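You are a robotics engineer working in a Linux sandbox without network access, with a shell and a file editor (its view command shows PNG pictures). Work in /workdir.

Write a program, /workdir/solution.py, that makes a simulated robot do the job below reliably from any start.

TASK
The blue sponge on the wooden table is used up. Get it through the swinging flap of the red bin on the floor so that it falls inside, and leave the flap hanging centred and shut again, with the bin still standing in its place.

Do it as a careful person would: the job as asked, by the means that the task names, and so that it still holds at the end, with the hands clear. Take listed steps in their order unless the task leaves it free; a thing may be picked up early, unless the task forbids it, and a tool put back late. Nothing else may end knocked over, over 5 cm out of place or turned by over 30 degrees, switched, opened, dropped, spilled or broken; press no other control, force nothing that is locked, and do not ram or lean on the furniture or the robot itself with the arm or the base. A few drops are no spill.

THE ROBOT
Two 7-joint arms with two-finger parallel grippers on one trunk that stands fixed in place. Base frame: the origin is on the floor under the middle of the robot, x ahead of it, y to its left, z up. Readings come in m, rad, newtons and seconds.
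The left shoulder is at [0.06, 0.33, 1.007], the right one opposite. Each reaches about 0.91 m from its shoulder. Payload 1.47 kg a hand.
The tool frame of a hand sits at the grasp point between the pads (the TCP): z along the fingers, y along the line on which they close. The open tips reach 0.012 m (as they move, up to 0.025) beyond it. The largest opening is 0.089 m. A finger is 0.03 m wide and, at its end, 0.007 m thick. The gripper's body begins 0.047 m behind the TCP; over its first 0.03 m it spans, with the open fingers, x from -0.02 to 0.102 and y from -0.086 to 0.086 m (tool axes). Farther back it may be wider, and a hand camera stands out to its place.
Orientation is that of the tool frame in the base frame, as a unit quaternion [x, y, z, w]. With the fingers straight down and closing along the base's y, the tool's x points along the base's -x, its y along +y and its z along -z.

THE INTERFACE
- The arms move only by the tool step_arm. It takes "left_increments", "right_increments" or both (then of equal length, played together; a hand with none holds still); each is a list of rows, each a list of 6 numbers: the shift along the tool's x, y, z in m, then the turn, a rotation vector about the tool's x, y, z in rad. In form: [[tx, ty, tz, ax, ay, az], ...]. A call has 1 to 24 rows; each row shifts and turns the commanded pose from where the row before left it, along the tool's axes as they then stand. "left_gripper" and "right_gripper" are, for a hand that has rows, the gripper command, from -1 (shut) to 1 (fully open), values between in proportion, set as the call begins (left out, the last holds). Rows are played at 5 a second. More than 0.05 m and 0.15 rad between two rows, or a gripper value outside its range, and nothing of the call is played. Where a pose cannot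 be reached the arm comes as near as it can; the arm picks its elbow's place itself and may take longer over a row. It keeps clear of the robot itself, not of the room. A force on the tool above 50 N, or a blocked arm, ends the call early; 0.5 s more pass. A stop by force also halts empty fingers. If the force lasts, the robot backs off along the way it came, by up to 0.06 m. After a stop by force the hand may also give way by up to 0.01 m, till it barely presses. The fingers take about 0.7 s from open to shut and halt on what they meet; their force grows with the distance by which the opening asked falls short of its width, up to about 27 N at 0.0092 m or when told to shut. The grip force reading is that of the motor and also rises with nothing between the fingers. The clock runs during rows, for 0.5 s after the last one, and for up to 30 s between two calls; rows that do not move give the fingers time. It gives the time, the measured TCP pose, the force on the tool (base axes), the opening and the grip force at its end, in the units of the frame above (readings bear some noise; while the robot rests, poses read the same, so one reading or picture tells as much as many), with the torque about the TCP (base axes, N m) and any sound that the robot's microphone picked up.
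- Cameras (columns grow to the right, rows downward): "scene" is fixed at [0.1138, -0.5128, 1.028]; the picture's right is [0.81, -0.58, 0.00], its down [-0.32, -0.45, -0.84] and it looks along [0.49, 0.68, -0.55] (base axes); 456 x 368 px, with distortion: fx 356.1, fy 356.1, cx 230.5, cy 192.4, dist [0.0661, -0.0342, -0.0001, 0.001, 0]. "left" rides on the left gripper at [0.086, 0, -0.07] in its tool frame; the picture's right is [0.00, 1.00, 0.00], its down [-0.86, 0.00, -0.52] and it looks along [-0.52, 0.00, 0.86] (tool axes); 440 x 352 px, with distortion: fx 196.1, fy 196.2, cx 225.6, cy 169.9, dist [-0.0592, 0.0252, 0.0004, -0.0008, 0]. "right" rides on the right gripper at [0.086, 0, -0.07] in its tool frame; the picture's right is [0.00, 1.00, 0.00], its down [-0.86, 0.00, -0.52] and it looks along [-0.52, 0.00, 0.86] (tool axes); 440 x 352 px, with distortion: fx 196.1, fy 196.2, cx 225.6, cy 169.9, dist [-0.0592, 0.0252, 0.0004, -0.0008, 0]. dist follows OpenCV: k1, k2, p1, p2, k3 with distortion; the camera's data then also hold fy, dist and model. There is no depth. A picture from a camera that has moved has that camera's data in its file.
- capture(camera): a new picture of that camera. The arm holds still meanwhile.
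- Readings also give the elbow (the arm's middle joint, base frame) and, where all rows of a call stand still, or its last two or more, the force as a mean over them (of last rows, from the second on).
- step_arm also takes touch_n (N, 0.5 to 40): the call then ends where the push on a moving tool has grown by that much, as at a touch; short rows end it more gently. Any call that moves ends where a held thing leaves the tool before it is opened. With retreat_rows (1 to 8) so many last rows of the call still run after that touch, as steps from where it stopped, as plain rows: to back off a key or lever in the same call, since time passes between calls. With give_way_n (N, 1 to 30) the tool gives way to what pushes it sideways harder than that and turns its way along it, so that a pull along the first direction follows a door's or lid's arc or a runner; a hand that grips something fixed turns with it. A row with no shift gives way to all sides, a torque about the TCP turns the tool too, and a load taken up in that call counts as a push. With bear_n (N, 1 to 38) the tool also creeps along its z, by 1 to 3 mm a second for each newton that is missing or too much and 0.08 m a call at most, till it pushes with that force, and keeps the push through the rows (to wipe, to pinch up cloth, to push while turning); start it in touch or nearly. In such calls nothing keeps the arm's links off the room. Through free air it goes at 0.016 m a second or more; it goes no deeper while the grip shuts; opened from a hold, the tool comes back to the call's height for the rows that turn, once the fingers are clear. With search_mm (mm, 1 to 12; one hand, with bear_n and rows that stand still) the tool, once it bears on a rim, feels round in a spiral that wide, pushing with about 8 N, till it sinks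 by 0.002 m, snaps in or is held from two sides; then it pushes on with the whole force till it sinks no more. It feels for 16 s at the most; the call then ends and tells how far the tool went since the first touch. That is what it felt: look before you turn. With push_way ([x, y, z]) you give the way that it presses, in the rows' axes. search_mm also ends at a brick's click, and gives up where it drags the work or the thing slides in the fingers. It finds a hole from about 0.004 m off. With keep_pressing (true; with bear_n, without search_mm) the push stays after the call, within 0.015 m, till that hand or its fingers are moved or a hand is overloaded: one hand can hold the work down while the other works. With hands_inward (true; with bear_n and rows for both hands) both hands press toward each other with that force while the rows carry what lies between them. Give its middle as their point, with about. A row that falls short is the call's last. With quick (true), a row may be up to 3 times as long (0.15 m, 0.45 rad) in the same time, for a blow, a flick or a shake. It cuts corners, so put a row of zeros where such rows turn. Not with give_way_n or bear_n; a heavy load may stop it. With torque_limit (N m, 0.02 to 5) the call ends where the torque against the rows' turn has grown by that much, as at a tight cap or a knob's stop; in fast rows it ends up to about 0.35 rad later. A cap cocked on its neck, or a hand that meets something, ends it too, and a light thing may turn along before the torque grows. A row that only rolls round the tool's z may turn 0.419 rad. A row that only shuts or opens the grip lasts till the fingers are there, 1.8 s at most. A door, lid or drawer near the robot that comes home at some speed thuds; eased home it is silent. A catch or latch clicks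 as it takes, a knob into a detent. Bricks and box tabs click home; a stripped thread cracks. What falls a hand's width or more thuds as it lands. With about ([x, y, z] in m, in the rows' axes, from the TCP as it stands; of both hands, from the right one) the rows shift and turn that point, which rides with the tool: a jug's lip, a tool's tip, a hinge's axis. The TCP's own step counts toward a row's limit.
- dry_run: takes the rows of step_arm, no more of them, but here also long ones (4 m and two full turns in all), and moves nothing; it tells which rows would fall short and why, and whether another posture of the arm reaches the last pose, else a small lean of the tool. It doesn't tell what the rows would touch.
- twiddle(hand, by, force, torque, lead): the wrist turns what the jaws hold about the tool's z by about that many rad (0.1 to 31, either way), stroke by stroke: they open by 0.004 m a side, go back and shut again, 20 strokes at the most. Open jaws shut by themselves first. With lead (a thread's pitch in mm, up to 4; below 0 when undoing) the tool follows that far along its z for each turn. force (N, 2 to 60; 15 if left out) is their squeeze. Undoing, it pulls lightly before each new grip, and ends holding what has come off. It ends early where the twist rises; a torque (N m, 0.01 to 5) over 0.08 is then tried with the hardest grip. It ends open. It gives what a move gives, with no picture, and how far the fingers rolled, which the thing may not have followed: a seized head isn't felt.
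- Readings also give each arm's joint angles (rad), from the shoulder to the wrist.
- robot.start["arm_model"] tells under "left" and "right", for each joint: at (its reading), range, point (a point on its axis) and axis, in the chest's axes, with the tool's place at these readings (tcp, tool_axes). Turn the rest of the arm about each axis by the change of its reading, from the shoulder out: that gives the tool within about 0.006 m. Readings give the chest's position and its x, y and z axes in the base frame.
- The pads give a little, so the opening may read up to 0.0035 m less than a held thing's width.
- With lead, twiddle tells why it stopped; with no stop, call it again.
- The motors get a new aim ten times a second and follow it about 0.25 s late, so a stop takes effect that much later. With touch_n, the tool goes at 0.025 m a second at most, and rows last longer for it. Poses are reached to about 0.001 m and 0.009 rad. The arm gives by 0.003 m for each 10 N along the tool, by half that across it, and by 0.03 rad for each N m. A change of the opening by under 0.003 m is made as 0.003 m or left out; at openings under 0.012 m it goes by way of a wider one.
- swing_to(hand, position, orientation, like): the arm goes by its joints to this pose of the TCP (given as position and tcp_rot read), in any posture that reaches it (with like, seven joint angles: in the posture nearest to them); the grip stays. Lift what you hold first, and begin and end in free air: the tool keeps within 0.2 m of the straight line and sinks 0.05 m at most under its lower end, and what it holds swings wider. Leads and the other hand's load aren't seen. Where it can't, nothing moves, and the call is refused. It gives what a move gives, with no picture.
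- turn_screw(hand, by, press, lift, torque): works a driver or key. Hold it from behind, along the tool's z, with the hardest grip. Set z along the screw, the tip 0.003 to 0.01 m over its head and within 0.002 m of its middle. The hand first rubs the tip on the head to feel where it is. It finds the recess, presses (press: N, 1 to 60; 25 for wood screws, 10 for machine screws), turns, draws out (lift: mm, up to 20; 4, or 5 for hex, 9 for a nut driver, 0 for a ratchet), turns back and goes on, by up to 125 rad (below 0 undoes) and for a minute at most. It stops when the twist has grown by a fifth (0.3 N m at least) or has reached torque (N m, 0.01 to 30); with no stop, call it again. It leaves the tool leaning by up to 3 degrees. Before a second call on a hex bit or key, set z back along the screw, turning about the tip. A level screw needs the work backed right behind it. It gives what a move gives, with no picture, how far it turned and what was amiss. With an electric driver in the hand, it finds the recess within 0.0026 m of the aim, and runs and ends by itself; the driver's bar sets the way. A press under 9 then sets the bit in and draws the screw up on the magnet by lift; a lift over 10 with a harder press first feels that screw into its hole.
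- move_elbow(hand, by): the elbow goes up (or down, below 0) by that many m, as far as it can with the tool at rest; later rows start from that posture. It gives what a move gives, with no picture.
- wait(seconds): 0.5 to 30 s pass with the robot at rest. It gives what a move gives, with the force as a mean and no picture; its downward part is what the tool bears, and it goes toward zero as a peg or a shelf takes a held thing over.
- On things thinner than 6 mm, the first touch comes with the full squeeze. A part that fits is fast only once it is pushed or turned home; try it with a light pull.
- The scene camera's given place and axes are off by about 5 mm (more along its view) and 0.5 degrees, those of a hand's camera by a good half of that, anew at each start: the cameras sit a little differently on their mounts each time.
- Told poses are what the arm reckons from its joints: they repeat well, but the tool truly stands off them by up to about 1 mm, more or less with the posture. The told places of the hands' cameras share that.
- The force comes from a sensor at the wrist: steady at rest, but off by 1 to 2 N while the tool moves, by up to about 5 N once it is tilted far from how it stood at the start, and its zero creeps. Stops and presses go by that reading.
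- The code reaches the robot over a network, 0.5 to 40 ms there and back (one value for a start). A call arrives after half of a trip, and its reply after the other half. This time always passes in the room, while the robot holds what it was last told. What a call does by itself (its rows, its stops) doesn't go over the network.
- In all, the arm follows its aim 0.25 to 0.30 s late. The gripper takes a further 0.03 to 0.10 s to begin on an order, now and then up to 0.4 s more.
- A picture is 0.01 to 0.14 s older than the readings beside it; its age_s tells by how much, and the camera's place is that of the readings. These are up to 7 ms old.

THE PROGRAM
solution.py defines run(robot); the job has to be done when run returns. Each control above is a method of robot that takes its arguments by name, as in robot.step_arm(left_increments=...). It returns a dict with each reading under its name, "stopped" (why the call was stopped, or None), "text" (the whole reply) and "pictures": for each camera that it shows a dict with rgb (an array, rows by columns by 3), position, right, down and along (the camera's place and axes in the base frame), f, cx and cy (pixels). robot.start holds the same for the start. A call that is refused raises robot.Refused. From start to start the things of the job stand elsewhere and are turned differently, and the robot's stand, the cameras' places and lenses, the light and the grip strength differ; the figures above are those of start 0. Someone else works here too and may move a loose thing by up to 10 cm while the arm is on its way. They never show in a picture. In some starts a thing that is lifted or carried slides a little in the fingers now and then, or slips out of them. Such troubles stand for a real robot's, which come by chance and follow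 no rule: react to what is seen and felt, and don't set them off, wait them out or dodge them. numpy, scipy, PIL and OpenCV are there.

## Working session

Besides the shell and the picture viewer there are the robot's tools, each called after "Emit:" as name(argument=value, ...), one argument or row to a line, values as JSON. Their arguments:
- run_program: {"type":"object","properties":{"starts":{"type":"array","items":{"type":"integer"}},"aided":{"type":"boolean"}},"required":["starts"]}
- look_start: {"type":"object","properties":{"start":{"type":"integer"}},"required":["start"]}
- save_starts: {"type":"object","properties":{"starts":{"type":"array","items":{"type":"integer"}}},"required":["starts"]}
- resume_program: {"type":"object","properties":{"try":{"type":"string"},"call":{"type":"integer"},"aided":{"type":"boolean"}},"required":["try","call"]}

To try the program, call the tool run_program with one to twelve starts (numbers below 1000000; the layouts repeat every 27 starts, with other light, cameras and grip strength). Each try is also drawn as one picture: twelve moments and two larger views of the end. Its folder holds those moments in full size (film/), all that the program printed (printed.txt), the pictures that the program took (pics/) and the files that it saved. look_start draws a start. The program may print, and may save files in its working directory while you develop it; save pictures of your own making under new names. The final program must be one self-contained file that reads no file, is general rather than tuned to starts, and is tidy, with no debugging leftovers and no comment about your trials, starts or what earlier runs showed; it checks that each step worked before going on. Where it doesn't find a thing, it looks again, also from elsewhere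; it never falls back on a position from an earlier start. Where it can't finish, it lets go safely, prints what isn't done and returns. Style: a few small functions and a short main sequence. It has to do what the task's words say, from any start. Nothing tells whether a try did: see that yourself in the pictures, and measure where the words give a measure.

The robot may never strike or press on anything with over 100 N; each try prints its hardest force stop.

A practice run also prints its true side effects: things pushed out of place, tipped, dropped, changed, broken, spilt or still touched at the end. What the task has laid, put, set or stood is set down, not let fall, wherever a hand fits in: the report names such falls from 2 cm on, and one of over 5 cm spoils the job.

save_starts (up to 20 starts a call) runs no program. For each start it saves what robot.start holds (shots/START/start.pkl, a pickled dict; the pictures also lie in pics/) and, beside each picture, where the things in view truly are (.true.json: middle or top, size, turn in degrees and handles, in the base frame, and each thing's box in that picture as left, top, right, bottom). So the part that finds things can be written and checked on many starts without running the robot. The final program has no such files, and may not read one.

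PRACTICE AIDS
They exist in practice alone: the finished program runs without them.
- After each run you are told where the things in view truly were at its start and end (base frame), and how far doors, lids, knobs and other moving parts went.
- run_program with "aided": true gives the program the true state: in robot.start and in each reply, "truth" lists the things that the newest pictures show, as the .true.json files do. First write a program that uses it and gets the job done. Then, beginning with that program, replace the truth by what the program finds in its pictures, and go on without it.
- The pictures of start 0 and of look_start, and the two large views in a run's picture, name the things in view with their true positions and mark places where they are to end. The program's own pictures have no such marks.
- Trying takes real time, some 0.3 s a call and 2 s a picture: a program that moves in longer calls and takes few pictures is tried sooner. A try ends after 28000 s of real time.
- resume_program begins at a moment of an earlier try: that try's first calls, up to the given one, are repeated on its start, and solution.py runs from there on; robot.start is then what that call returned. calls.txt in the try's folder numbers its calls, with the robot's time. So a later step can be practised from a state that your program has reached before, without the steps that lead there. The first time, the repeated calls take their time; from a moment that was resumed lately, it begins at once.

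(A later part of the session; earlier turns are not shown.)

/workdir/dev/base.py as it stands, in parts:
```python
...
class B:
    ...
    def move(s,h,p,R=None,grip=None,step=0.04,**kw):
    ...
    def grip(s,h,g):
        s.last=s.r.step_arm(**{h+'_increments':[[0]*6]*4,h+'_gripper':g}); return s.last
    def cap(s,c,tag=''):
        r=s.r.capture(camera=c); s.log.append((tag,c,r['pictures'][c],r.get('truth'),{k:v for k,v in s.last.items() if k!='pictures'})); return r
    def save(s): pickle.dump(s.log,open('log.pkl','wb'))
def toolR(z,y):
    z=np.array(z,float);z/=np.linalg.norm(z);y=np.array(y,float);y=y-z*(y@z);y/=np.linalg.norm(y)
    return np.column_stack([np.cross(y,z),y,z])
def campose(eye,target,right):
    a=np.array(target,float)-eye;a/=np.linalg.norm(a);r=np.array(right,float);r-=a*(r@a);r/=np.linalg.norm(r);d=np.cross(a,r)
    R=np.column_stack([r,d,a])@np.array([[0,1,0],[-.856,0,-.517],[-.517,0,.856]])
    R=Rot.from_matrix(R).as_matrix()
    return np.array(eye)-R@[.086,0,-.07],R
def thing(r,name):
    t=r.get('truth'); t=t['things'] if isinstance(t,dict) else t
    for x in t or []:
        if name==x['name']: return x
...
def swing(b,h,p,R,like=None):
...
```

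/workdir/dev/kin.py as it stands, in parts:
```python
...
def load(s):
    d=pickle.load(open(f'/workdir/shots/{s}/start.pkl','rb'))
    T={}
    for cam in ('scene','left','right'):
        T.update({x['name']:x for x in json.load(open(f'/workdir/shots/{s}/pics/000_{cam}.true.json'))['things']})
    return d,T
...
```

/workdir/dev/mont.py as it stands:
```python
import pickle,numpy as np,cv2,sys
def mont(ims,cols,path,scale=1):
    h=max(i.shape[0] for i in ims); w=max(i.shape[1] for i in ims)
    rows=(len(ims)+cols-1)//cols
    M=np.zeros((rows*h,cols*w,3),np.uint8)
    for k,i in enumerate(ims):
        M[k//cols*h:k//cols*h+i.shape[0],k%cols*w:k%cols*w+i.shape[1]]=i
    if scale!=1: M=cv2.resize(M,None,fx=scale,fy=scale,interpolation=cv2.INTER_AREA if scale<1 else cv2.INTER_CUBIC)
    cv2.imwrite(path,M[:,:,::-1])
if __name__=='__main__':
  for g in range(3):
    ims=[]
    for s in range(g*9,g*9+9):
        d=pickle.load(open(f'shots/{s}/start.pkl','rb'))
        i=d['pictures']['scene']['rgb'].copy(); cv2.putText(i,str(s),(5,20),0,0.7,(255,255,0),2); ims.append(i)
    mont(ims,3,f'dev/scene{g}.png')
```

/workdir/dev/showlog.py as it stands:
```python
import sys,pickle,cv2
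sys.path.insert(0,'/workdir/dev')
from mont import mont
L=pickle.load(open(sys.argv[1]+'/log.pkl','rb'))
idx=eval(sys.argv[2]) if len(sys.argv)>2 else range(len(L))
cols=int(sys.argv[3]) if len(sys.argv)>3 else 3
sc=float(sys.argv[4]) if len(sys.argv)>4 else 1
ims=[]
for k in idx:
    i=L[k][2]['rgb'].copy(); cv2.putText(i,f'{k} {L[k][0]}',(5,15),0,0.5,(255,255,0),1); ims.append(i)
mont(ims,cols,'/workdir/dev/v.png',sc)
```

Emit:
run_program(
  starts=[0],
  aided=true,
)

```text
start 0: the program ran to its end; ended at 64 s after 57 calls; force stops 0; side effects: rag bin flap was changed; picture: runs/005_start0/film.png
truly, at the start (base frame, m): sponge middle [0.6, 0.32, 0.838]; oily rag bin middle [0.532, 0.026, 0.249], turned 175.0 degrees; drum pump crank middle [0.629, -0.4, 0.789], turned to 0.0 degrees (shut 0.0, open 360.0); oily rag bin flap middle [0.532, 0.028, 0.456], turned to 0.0 degrees (shut 0.0, open -62.0)
truly, at the end (base frame, m): sponge middle [0.6, 0.32, 0.838]; oily rag bin middle [0.532, 0.026, 0.249], turned 175.0 degrees; oily rag bin flap middle [0.53, 0.002, 0.468], turned to 61.7 degrees (shut 0.0, open -62.0); polishing compound middle [0.785, 0.32, 0.834], turned -90.0 degrees
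truly, parts that move: drum pump crank turns from 0 (shut) to 360 (open) degrees: 0 at the start, 0 to 0 on the way, 0 at the end; oily rag bin flap turns from 0 (shut) to -62 (open) degrees: 0 at the start, -62 to 62 on the way, 61.7 at the end
9  0.0605] [-0.1, 0.1, 0.2] -43.8 [0.532, 0.026, 0.249] 0 []
in 41.8 [-0.0298  0.0606  0.0401] [0.2, 0.4, 0.7] -23.3 [0.532, 0.026, 0.249] 0 []
in 43.5 [-0.0298  0.0599  0.0199] [-0.2, 0.1, 0.6] -2.5 [0.532, 0.026, 0.249] 0 []
in 44.4 [-0.0303  0.0609  0.0105] [0.5, 0.1, 1.0] 6.0 [0.532, 0.026, 0.249] 0 [('heard', 'thud')]
in 45.4 [-0.0306  0.0598 -0.0004] [0.0, 1.1, 0.8] 14.5 [0.532, 0.026, 0.249] 0 []
in 46.3 [-0.0296  0.0594 -0.0101] [0.2, 0.6, 0.9] 20.4 [0.532, 0.026, 0.249] 0 []
in 47.2 [-0.0297  0.0599 -0.0201] [-0.3, 0.5, 0.6] 25.1 [0.532, 0.026, 0.249] 0 []
in 48.2 [-0.0297  0.0611 -0.0294] [0.5, 1.0, 0.5] 27.9 [0.532, 0.026, 0.249] 0 []
STOPPED stopped in row 1 (right hand): the force on the tool changed by as much as was asked; the commanded pose now lies on the row's line, as far along as the tool got
short right 0.006461551335059034 bout the tool's z of: [0.0, -5.061]
chest position: [-0.0001, 0.0, 1.0072]
chest axes: [[1.0, 0.0, 0.0], [0.0, 1.0, 0.0], [0.0, 0.0, 1.0]]
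stopped in row 1 (right hand): the force on the tool changed by as much as was asked; the commanded pose now lies on the row's line, as far along as the tool got
in 49.4 [-0.0298  0.0609 -0.0336] [-0.2, 0.5, 0.5] 46.8 [0.532, 0.026, 0.249] 0 []
STOPPED stopped in row 1 (right hand): the force on the tool changed by as much as was asked; the commanded pose now lies on the row's line, as far along as the tool got
short right 0.011428090851406945 bout the tool's z of: [0.0, -5.061]
chest position: [-0.0001, 0.0, 1.0072]
chest axes: [[1.0, 0.0, 0.0], [0.0, 1.0, 0.0], [0.0, 0.0, 1.0]]
stopped in row 1 (right hand): the force on the tool changed by as much as was asked; the commanded pose now lies on the row's line, as far along as the tool got
in 50.8 [-0.0299  0.0643 -0.0394] [0.2, 0.5, -0.1] 58.2 [0.532, 0.026, 0.249] 0 []
in 52.5 [-0.03    0.0633 -0.0583] [-0.2, 2.9, 1.6] 62.0 [0.532, 0.023, 0.25] 1 []
out 53.4 [-0.0302  0.0572 -0.0215] [-0.2, 0.5, 0.4] 61.7 [0.532, 0.026, 0.249] 0 []
out 54.5 [-0.03    0.06    0.0199] [-0.4, 0.1, 0.0] 61.7 [0.532, 0.026, 0.249] 0 []
out 55.4 [-0.0299  0.0598  0.0605] [0.0, 0.0, 0.0] 61.7 [0.532, 0.026, 0.249] 0 []
out 56.5 [-0.03    0.0606  0.1395] [-0.1, 0.4, 0.3] 61.7 [0.532, 0.026, 0.249] 0 []
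wait 59.0 [-0.03    0.0605  0.1394] [-0.3, 0.4, 0.2] 61.7 [0.532, 0.026, 0.249] 0 []
wait 61.5 [-0.03    0.0604  0.1394] [-0.4, 0.4, 0.3] 61.7 [0.532, 0.026, 0.249] 0 []
wait 64.0 [-0.03    0.0605  0.1395] [-0.2, 0.4, 0.3] 61.7 [0.532, 0.026, 0.249] 0 []
```

```bash
cd /workdir; grep -E "^(in|out|wait|swing|STOP)" runs/005_start0/printed.txt | head -28 | cut -c1-170; python3 dev/showlog.py runs/005_start0 "[1,2,3,4,5,6,10,11,12]" 3 1.0
```

```text
swing right [ 1.2685  0.5922 -0.5406  2.4699  0.3051 -0.1746  0.5442] [ 1.257  0.595 -0.497  2.456  0.475 -0.18   0.398] None
in 9.0 [-0.031  -0.06    0.0209] [0.0, 0.4, 0.2] 0.0 [0.532, 0.026, 0.249] 0 []
in 10.0 [-0.0295 -0.0603  0.0103] [0.3, 0.0, 0.8] -5.9 [0.532, 0.026, 0.249] 0 []
in 11.0 [-0.0303 -0.0606  0.0003] [0.5, -0.9, 0.6] -13.1 [0.532, 0.026, 0.249] 0 []
in 11.9 [-0.0303 -0.0595 -0.01  ] [-0.1, -0.1, 0.7] -19.9 [0.532, 0.026, 0.249] 0 []
in 12.9 [-0.0298 -0.0601 -0.0198] [0.2, -0.7, 1.4] -25.2 [0.532, 0.026, 0.249] 0 []
in 13.8 [-0.0301 -0.06   -0.0309] [0.0, 0.0, 0.7] -30.1 [0.532, 0.026, 0.249] 0 []
in 14.7 [-0.0291 -0.06   -0.0373] [-1.9, -2.9, 6.2] -51.3 [0.532, 0.026, 0.249] 0 []
in 15.8 [-0.03   -0.0608 -0.0514] [0.2, -3.0, 3.2] -62.0 [0.532, 0.027, 0.249] 0 []
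in 16.6 [-0.0302 -0.0593 -0.0603] [-0.3, -3.0, 2.9] -62.0 [0.532, 0.029, 0.25] 1 []
in 17.6 [-0.0302 -0.0605 -0.071 ] [-0.4, -3.5, 2.2] -62.0 [0.532, 0.029, 0.25] 1 []
in 18.5 [-0.0302 -0.0609 -0.08  ] [0.5, -3.2, 2.2] -62.0 [0.532, 0.029, 0.25] 1 []
out 19.2 [-0.0304 -0.0615 -0.0511] [0.6, -2.3, -0.5] -62.0 [0.532, 0.027, 0.249] 0 []
out 20.1 [-0.0296 -0.0567 -0.0183] [0.3, 0.0, 0.1] -62.0 [0.532, 0.026, 0.249] 0 []
out 21.0 [-0.0303 -0.0605  0.0196] [0.1, -0.1, 0.1] -62.0 [0.532, 0.026, 0.249] 0 []
out 22.0 [-0.0302 -0.0604  0.0594] [0.2, 0.1, 0.0] -62.0 [0.532, 0.026, 0.249] 0 []
wait 24.5 [-0.0298 -0.0599  0.0597] [-0.1, 0.2, 0.2] -62.0 [0.532, 0.026, 0.249] 0 []
wait 27.0 [-0.0298 -0.0599  0.0597] [-0.1, 0.2, 0.2] -62.0 [0.532, 0.026, 0.249] 0 []
wait 29.5 [-0.0298 -0.0599  0.0597] [-0.1, 0.3, 0.2] -62.0 [0.532, 0.026, 0.249] 0 []
wait 32.0 [-0.0298 -0.0599  0.0597] [-0.1, 0.2, 0.2] -62.0 [0.532, 0.026, 0.249] 0 []
in 37.5 [-0.0302  0.0607  0.1   ] [0.0, 0.0, 0.2] -62.0 [0.532, 0.026, 0.249] 0 []
in 38.8 [-0.0301  0.0602  0.0797] [-0.3, 0.0, 0.1] -58.8 [0.532, 0.026, 0.249] 0 []
in 40.1 [-0.03    0.0589  0.0605] [-0.1, 0.1, 0.2] -43.8 [0.532, 0.026, 0.249] 0 []
in 41.8 [-0.0298  0.0606  0.0401] [0.2, 0.4, 0.7] -23.3 [0.532, 0.026, 0.249] 0 []
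in 43.5 [-0.0298  0.0599  0.0199] [-0.2, 0.1, 0.6] -2.5 [0.532, 0.026, 0.249] 0 []
in 44.4 [-0.0303  0.0609  0.0105] [0.5, 0.1, 1.0] 6.0 [0.532, 0.026, 0.249] 0 [('heard', 'thud')]
in 45.4 [-0.0306  0.0598 -0.0004] [0.0, 1.1, 0.8] 14.5 [0.532, 0.026, 0.249] 0 []
in 46.3 [-0.0296  0.0594 -0.0101] [0.2, 0.6, 0.9] 20.4 [0.532, 0.026, 0.249] 0 []
```

View /workdir/dev/v.png

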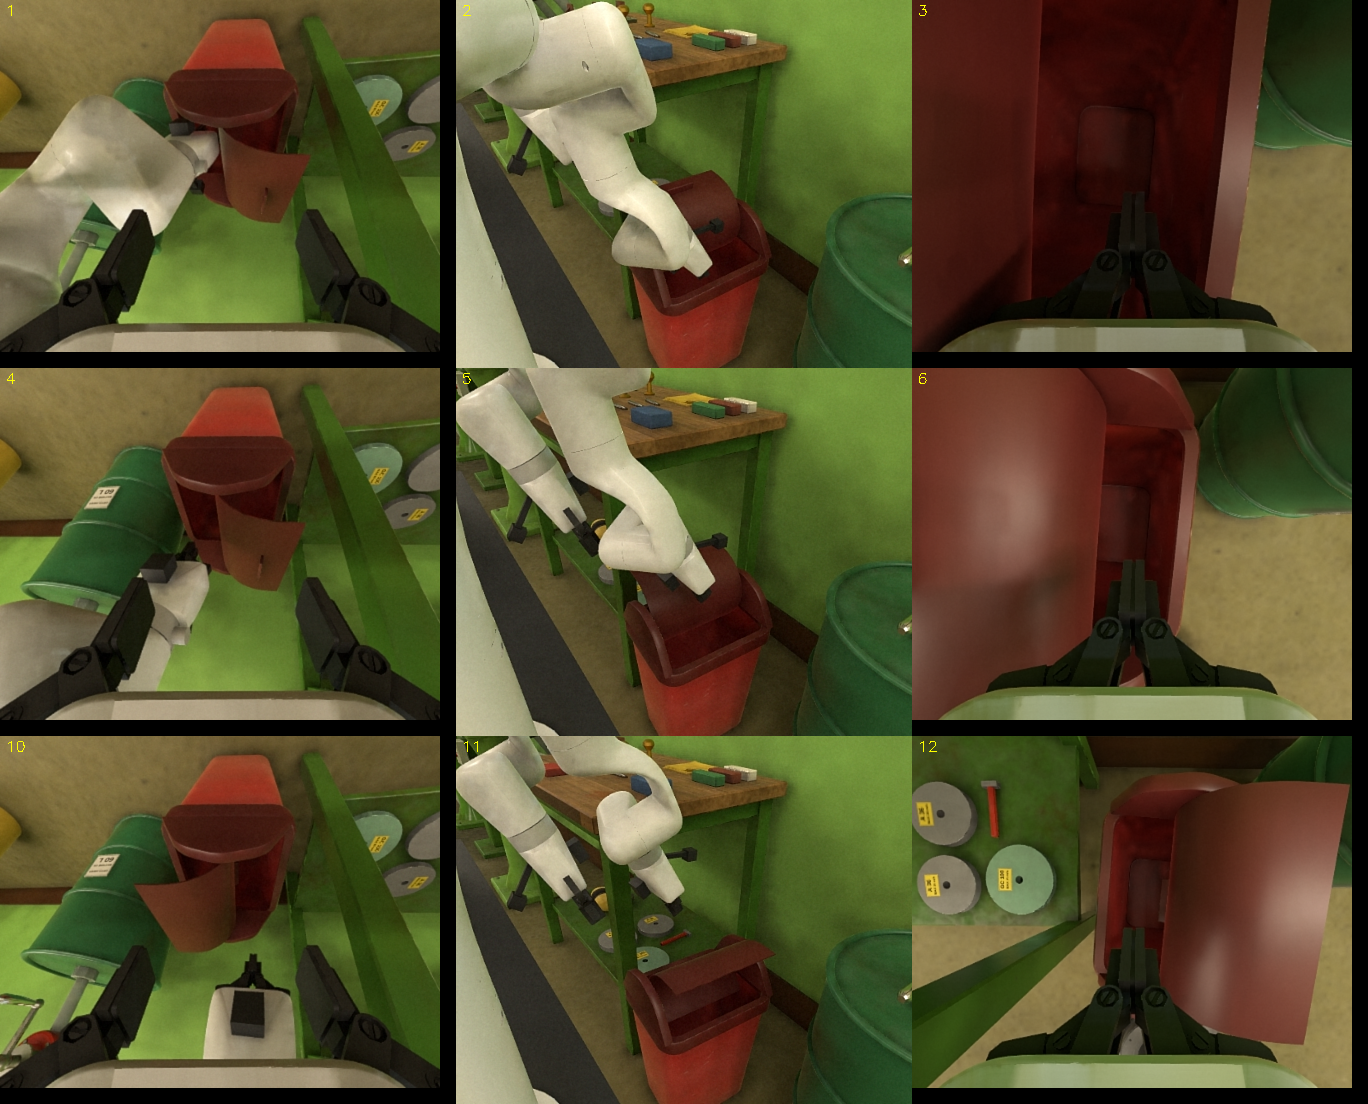

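```bash
cd /workdir; cat > dev/geo.py <<'E'
import numpy as np,cv2,sys
sys.path.insert(0,'/workdir/dev')
from kin import load
from mont import mont
np.set_printoptions(precision=4,suppress=True,linewidth=200)
def Kd(p): return np.array([[p['f'],0,p['cx']],[0,p['fy'],p['cy']],[0,0,1.]]),np.array(p['dist'],float)
def CR(p): return np.array([p['right'],p['down'],p['along']])
def ray(p,uv):
    K,D=Kd(p);n=cv2.undistortPoints(np.array(uv,float).reshape(-1,1,2),K,D).reshape(-1,2)
    return np.c_[n,np.ones(len(n))]@CR(p)
def onz(p,uv,z):
    r=ray(p,uv);return p['position']+r*((z-p['position'][2])/r[:,2])[:,None]
def proj(p,X):
    K,D=Kd(p);c=(np.array(X,float).reshape(-1,3)-p['position'])@CR(p).T
    return cv2.projectPoints(c,np.zeros(3),np.zeros(3),K,D)[0].reshape(-1,2)
def tri(obs):
    A=np.zeros((3,3));b=np.zeros(3)
    for p,uv in obs:
        r=ray(p,uv)[0];r/=np.linalg.norm(r);M=np.eye(3)-np.outer(r,r);A+=M;b+=M@p['position']
    X=np.linalg.solve(A,b);return X,[np.round(np.linalg.norm(proj(p,X)[0]-uv),1) for p,uv in obs]
def sc(s): return load(s)[0]['pictures']['scene']
def draw(p,lines,z=2,col=(0,255,255),gain=1):
    im=cv2.resize(np.clip(p['rgb']*float(gain),0,255).astype(np.uint8),None,fx=z,fy=z,interpolation=cv2.INTER_CUBIC)
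    for L in lines:
        L=np.array(L,float)
        L=np.vstack([np.linspace(a,b,8) for a,b in zip(L[:-1],L[1:])])
        c=(L-p['position'])@CR(p).T
        ok=(c[:,2]>.02)&(np.hypot(c[:,0],c[:,1])<1.6*c[:,2])
        uv=(proj(p,L)+.5)*z-.5
        for i in range(len(L)-1):
            if ok[i] and ok[i+1]: cv2.line(im,tuple((uv[i]*16).astype(int)),tuple((uv[i+1]*16).astype(int)),col,1,cv2.LINE_AA,4)
    return im
def boxl(x0,x1,y0,y1,z0,z1):
    r=lambda z:[[x0,y0,z],[x1,y0,z],[x1,y1,z],[x0,y1,z],[x0,y0,z]]
    return [r(z0),r(z1)]+[[[x,y,z0],[x,y,z1]] for x in(x0,x1) for y in(y0,y1)]
def circ(x,y,z,r): t=np.linspace(0,2*np.pi,25);return [np.c_[x+r*np.cos(t),y+r*np.sin(t),z+0*t]]
E
cat > dev/t1.py <<'E'
from geo import *
print(onz(sc(6),[191,63],.82),onz(sc(9),[167,66],.82),onz(sc(17),[[125,65],[440,93]],.82),onz(sc(18),[[148,78],[427,84]],.82)-[0,.05,0],onz(sc(0),[[38,22],[313,52]],.82))
print('leg foot',onz(sc(17),[[183,300]],0),onz(sc(19),[[135,346]],0),onz(sc(26),[[187,308]],0))
print('drum',tri([(sc(5),[398,240]),(sc(3),[445,290]),(sc(19),[440,300]),(sc(2),[294,315])]))
L=boxl(.45,.9,.2,1.2,.78,.82)+boxl(.48,.52,.23,.27,0,.78)+circ(.7,-.4,.6,.19)+circ(.7,-.4,0,.19)+[[[.92,-1,0],[.92,1,0]]]
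ims=[]
for s in (5,17,2,15):
    d,T=load(s);o=np.array(T['sponge']['centre'])-[.6,.32,.838]
    ims.append(draw(sc(s),[np.array(l)+o for l in L],1.5,gain=1.3))
mont(ims,2,'/workdir/dev/v.png')
E
cd dev; python3 t1.py
```

```text
[[0.3943 0.1882 0.82  ]] [[0.4058 0.1715 0.82  ]] [[0.3985 0.2135 0.82  ]
 [0.9858 0.2365 0.82  ]] [[0.4165 0.1744 0.82  ]
 [0.967  0.1864 0.82  ]] [[0.3846 1.055  0.82  ]
 [0.8541 0.1558 0.82  ]]
leg foot [[0.4412 0.2549 0.    ]] [[0.44   0.2463 0.    ]] [[0.4446 0.2379 0.    ]]
drum (array([ 0.6972, -0.4042,  0.6004]), [np.float64(5.5), np.float64(5.2), np.float64(14.0), np.float64(4.1)])
```

View /workdir/dev/v.png

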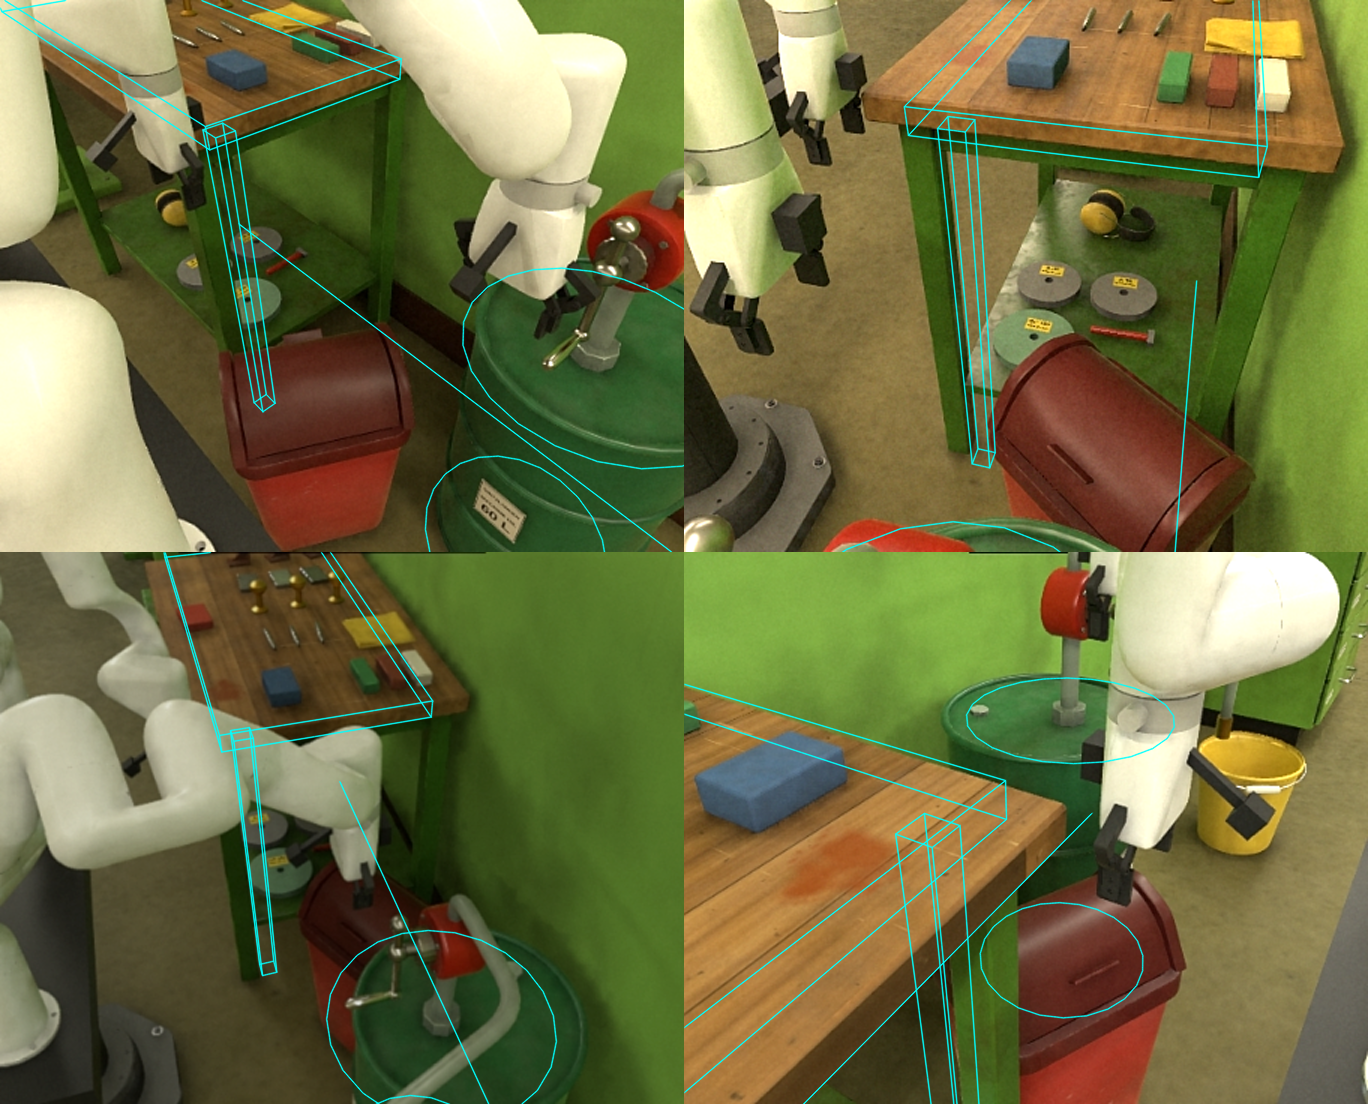

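```bash
cd /workdir; cat > dev/e3.py <<'E'
def run(robot):
    b=B(robot)
    c=np.array([.426,.028,.484])
    def st(tag): 
        f=thing(b.last,'oily rag bin flap'); p=np.array(b.last['right_position'])-c
        print(tag,b.last['clock'],p,b.last['right_ft_force'],f and f['now'])
    b.move('left',[.3,.3,1.05])
    def views(V,tag):
        for eye,tg,r in V:
            p,R=campose(c+eye,c+tg,r)
            b.move('right',p+[0,0,0],R); b.last=robot.wait(seconds=.5); b.cap('right',tag)
    V=[([-.05,-.02,.30],[0,0,-.03],[0,1,0]),([-.14,0,.16],[-.10,0,-.03],[0,1,0]),([-.27,0,.10],[-.12,0,-.04],[0,1,0]),([-.24,-.12,.12],[-.08,-.03,-.04],[-.4,1,0]),
       ([-.1,-.2,.2],[-.02,-.03,-.04],[-.7,.7,0]),([0,-.22,.22],[0,-.03,-.04],[-1,.3,0])]
    views(V,'shut')
    R=toolR([.5,.3,-1],[1,0,0])
    swing(b,'right',c+[0,-.08,.2],R)
    b.move('right',c+[0,-.05,.04],R,grip=-1)
    for w in (.02,0,-.02,-.04):
        b.move('right',c+[0,-.05,w],touch_n=10); st('in')
    b.move('right',c+[0,-.04,-.04],touch_n=3); st('in')
    b.move('right',c+[0,-.03,-.04],touch_n=3); st('in')
    b.move('right',c+[0,-.08,.2],grip=1);st('out')
    swing(b,'right',c+[0,-.08,.25],toolR([0,0,-1],[0,1,0]),robot.start['right_joint angles'])
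    views(V,'open')
    b.move('right',[.45,-.15,.8],toolR([0,0,-1],[0,1,0]))
    b.move('right',[.45,-.1,1.0],toolR([0,0,-1],[0,1,0]))
    for eye,tg,r in (([.35,-.15,1.05],[.7,-.45,.7],[.5,.5,0]),([.35,-.4,1.05],[.7,-.45,.7],[0,1,0]),([.55,-.1,1.1],[.7,.2,.7],[-.5,1,0]),([.35,-.05,.95],[.5,.2,.7],[-.6,1,0])):
        p,R=campose(np.array(eye),tg,r); b.move('right',p,R); b.cap('right','room')
    # hand seen by the other hand
    b.move('right',[.33,-.13,1.0],toolR([0,0,-1],[0,1,0]))
    p,R=campose(np.array([.33,.2,1.12]),[.33,-.13,1.10],[1,0,0])
    swing(b,'left',p,R); b.cap('left','hand')
    b.grip('right',-1); b.cap('left','hand')
    b.move('right',[.33,-.13,1.0],toolR([0,0,-1],[1,0,0])); b.cap('left','hand')
    b.grip('right',0.3); b.cap('left','hand')
    b.grip('right',1); b.cap('left','hand')
    b.save()
E
cat dev/base.py dev/e3.py > solution.py
```

```text
(no output)
```

Emit:
run_program(
  starts=[16],
  aided=true,
)

```text
start 16: the program ran to its end; ended at 80 s after 68 calls; force stops 0; side effects: rag bin flap was changed; picture: runs/006_start16/film.png
truly, at the start (base frame, m): sponge middle [0.65, 0.27, 0.838]; oily rag bin middle [0.426, 0.028, 0.249], turned 0.0 degrees; drum pump crank middle [0.679, -0.45, 0.789], turned to 0.0 degrees (shut 0.0, open 360.0); oily rag bin flap middle [0.426, 0.026, 0.456], turned to 0.0 degrees (shut 0.0, open -62.0)
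truly, at the end (base frame, m): sponge middle [0.65, 0.27, 0.838]; oily rag bin middle [0.426, 0.028, 0.249], turned 0.0 degrees
truly, parts that move: drum pump crank turns from 0 (shut) to 360 (open) degrees: 0 at the start, 0 to 0 on the way, 0 at the end; oily rag bin flap turns from 0 (shut) to -62 (open) degrees: 0 at the start, 0 to 61.9 on the way, 59.4 at the end
swing right [ 1.0798  0.7127 -0.4412  2.5558 -0.2573 -0.6162 -0.4415] [ 1.068  0.71  -0.428  2.557 -0.248 -0.616 -0.454] None
in 24.1 [ 0.0007 -0.0502  0.0199] [-0.2, 0.1, 0.0] 0.0
in 25.5 [ 0.0003 -0.0503  0.0002] [0.1, -0.5, 1.2] 30.7
in 26.8 [-0.0008 -0.0504 -0.0203] [-0.8, -0.8, 0.4] 45.1
in 28.2 [ 0.     -0.0493 -0.0395] [-0.3, 0.0, 0.0] 49.5
in 29.1 [ 0.0003 -0.0413 -0.0407] [-0.9, -2.8, 0.7] 57.2
in 30.1 [ 0.0005 -0.0292 -0.0391] [-0.7, -2.7, 1.8] 59.0
out 32.1 [-0.0015 -0.0782  0.1994] [-0.2, 0.3, 0.2] 61.9
swing right [-0.232  0.794  0.654  1.642 -0.583  0.908 -2.494] [-0.093  0.545  0.703  2.244 -0.672  0.565 -2.018] None
short right 0.13099306665897062 h, approached as far as the arm can: row 8 (row 8: joint 6 at its end (1 is at the shoulder); short by 0.017 m and 0.035 rad)
right joints allow a turn about the tool's z of: [3.316, -2.793]
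chest position: [0.0003, -0.0, 1.0071]
chest axes: [[1.0, -0.0001, 0.0], [0.0001, 1.0, 0.0], [0.0, 0.0, 1.0]]
swing left [ 0.0544 -0.7192  0.074   2.419   1.0268  1.4119  1.5213] [ 0.058 -0.716  0.072  2.417  1.026  1.41   1.522] None
```

```bash
cd /workdir; python3 dev/showlog.py runs/006_start16 "range(12)" 3 1.0; cp dev/v.png dev/v1.png;  python3 dev/showlog.py runs/006_start16 "range(12,21)" 3 1.0
```

```text
(no output)
```

View /workdir/dev/v1.png

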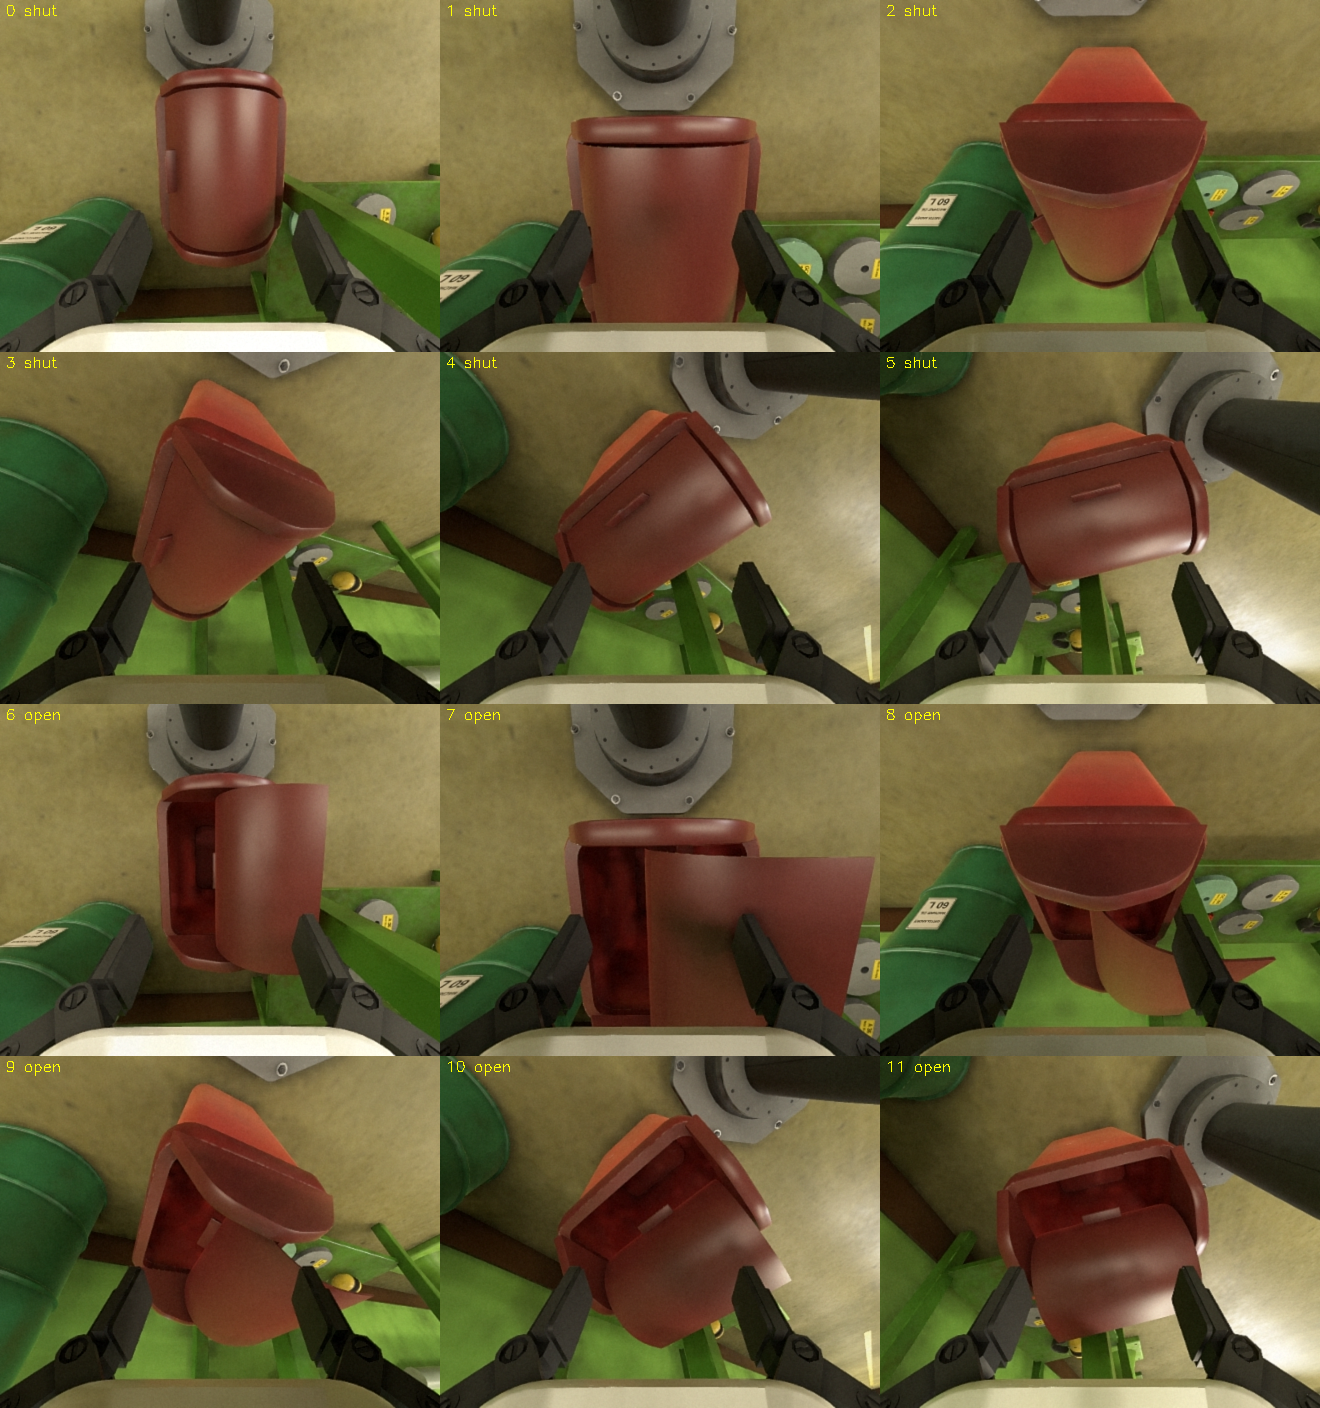

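View /workdir/dev/v.png

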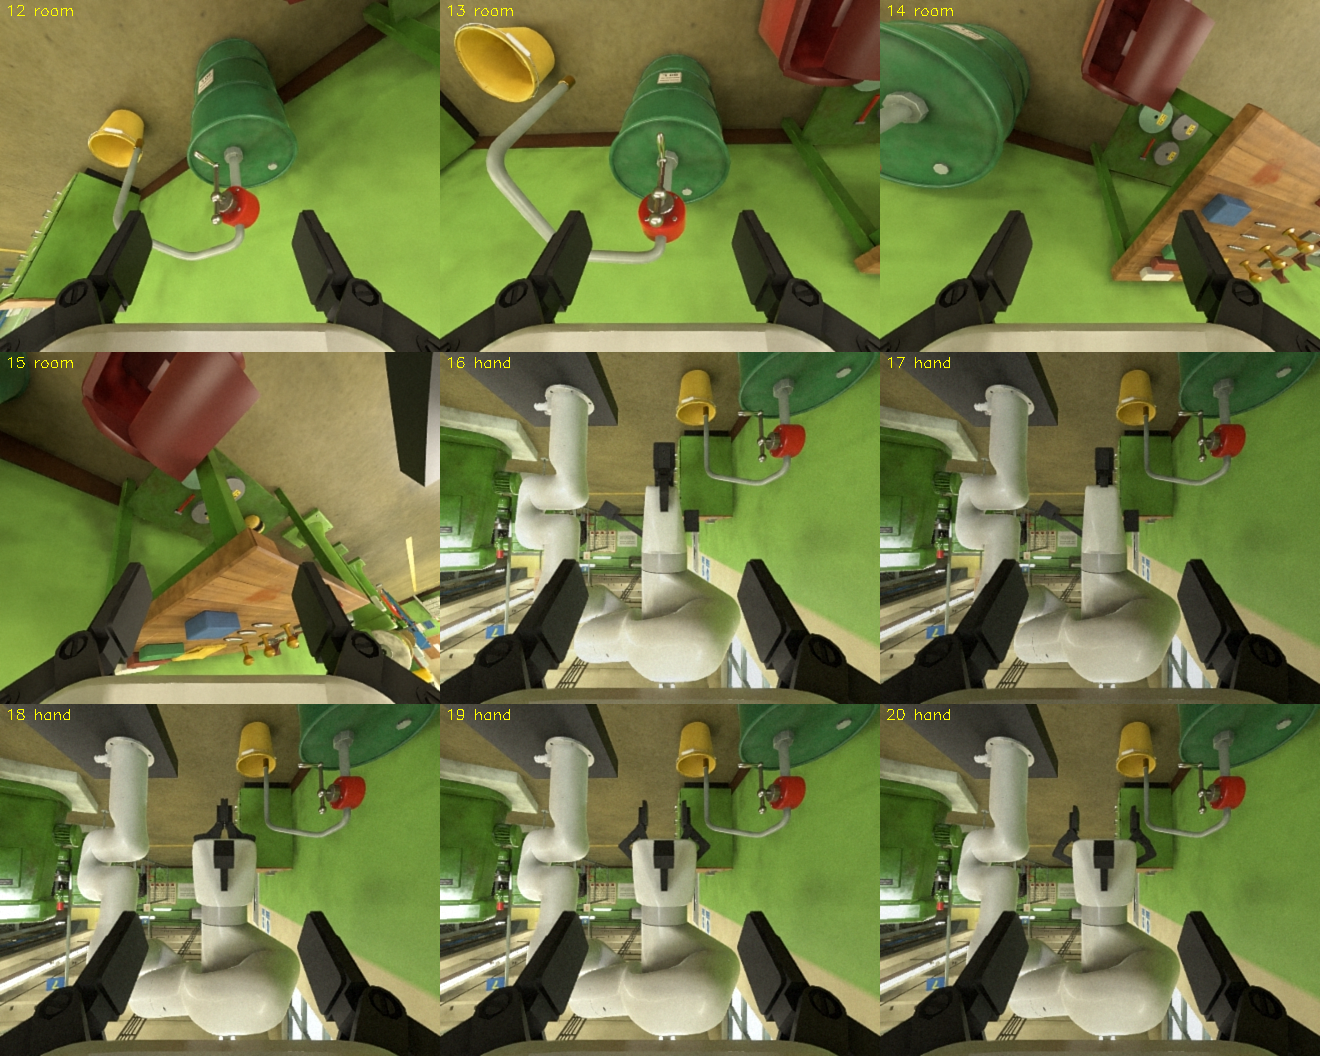

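```bash
cd /workdir/dev; cat >> geo.py <<'E'
import pickle
from scipy.spatial.transform import Rotation as Rot
def ortho(p,o,ex,ey,xr,yr,res,gain=1.,step=.02):
    xs=np.arange(xr[0],xr[1],res);ys=np.arange(yr[1],yr[0],-res)
    X=o+xs[None,:,None]*np.array(ex)+ys[:,None,None]*np.array(ey)
    uv=proj(p,X).reshape(len(ys),len(xs),2).astype(np.float32)
    im=cv2.remap(np.clip(p['rgb']*float(gain),0,255).astype(np.uint8),uv[...,0],uv[...,1],cv2.INTER_CUBIC)
    for x in np.arange(np.ceil(xr[0]/step)*step,xr[1],step):
        for y in np.arange(np.ceil(yr[0]/step)*step,yr[1],step):
            cv2.circle(im,(int(round((x-xr[0])/res)),int(round((yr[1]-y)/res))),1,(0,255,255),-1)
        cv2.putText(im,'%d'%round(x*1000),(int((x-xr[0])/res)-10,10),0,.33,(255,255,0),1)
    for y in np.arange(np.ceil(yr[0]/step)*step,yr[1],step): cv2.putText(im,'%d'%round(y*1000),(0,int((yr[1]-y)/res)+4),0,.33,(255,255,0),1)
    return im
def log(r): return pickle.load(open(f'/workdir/runs/{r}/log.pkl','rb'))
E
cat > t2.py <<'E'
from geo import *
L=log('006_start16');ims=[]
for k,ax in ((16,0),(17,0),(18,1),(19,1),(20,1)):
    st=L[k][4];R=Rot.from_quat(st['right_tcp_rot']).as_matrix();o=np.array(st['right_position']);print(st['right_grip_width'])
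    ims.append(ortho(L[k][2],o,R[:,ax],R[:,2],(-.11,.12),(-.34,.05),.0007,1.6))
mont(ims,5,'v.png')
E
python3 t2.py
```

```text
0.0888
0.0
0.0
0.058
0.0888
```

View /workdir/dev/v.png

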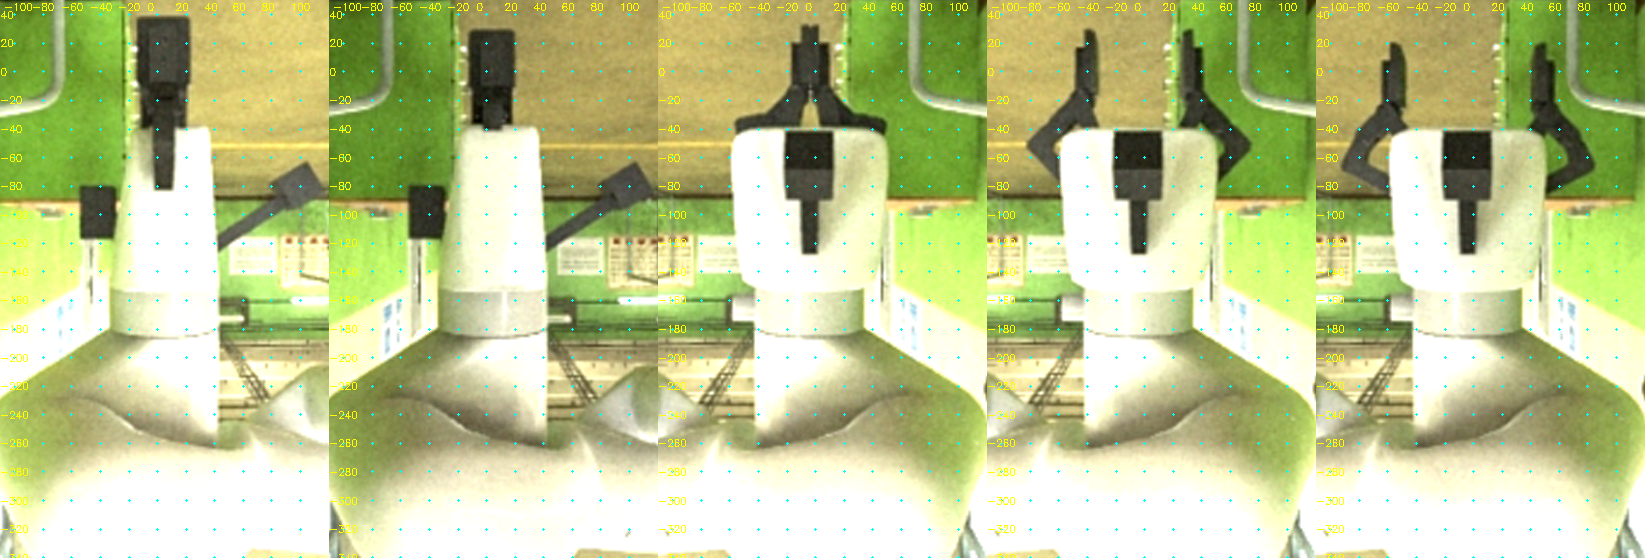

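```bash
cd /workdir/dev; cat > t3.py <<'E'
from geo import *
L=log('006_start16');ims=[]
c=np.array([.426,.028,.484])
for k in range(12): print(k,L[k][2]['position']-c,[t['now'] for t in L[k][3] if 'flap' in t['name']])
ims.append(ortho(L[2][2],c+[-.16,0,0],[0,-1,0],[0,0,1],(-.15,.15),(-.13,.09),.0004,1.8))
ims.append(ortho(L[8][2],c+[-.135,0,0],[0,-1,0],[0,0,1],(-.15,.15),(-.13,.09),.0004,1.8))
ims.append(ortho(L[0][2],c+[0,0,-.065],[1,0,0],[0,1,0],(-.19,.19),(-.15,.15),.00052,1.5))
ims.append(ortho(L[6][2],c+[0,0,-.065],[1,0,0],[0,1,0],(-.19,.19),(-.15,.15),.00052,1.5))
mont(ims,2,'v.png')
E
python3 t3.py
```

```text
0 [-0.0513 -0.0202  0.3   ] [0.0]
1 [-0.1407 -0.0005  0.1613] [0.0]
2 [-0.2696  0.0011  0.1   ] [0.0]
3 [-0.2397 -0.12    0.1205] [0.0]
4 [-0.1004 -0.2006  0.1995] [0.0]
5 [-0.0009 -0.2212  0.2199] [0.0]
6 [-0.0513 -0.0194  0.2996] [61.9]
7 [-0.1403  0.0011  0.1603] [60.5]
8 [-0.2689  0.0002  0.1012] [59.4]
9 [-0.2412 -0.1198  0.1204] [59.4]
10 [-0.1007 -0.1994  0.2001] [59.4]
11 [ 0.0006 -0.221   0.2195] [59.4]
```

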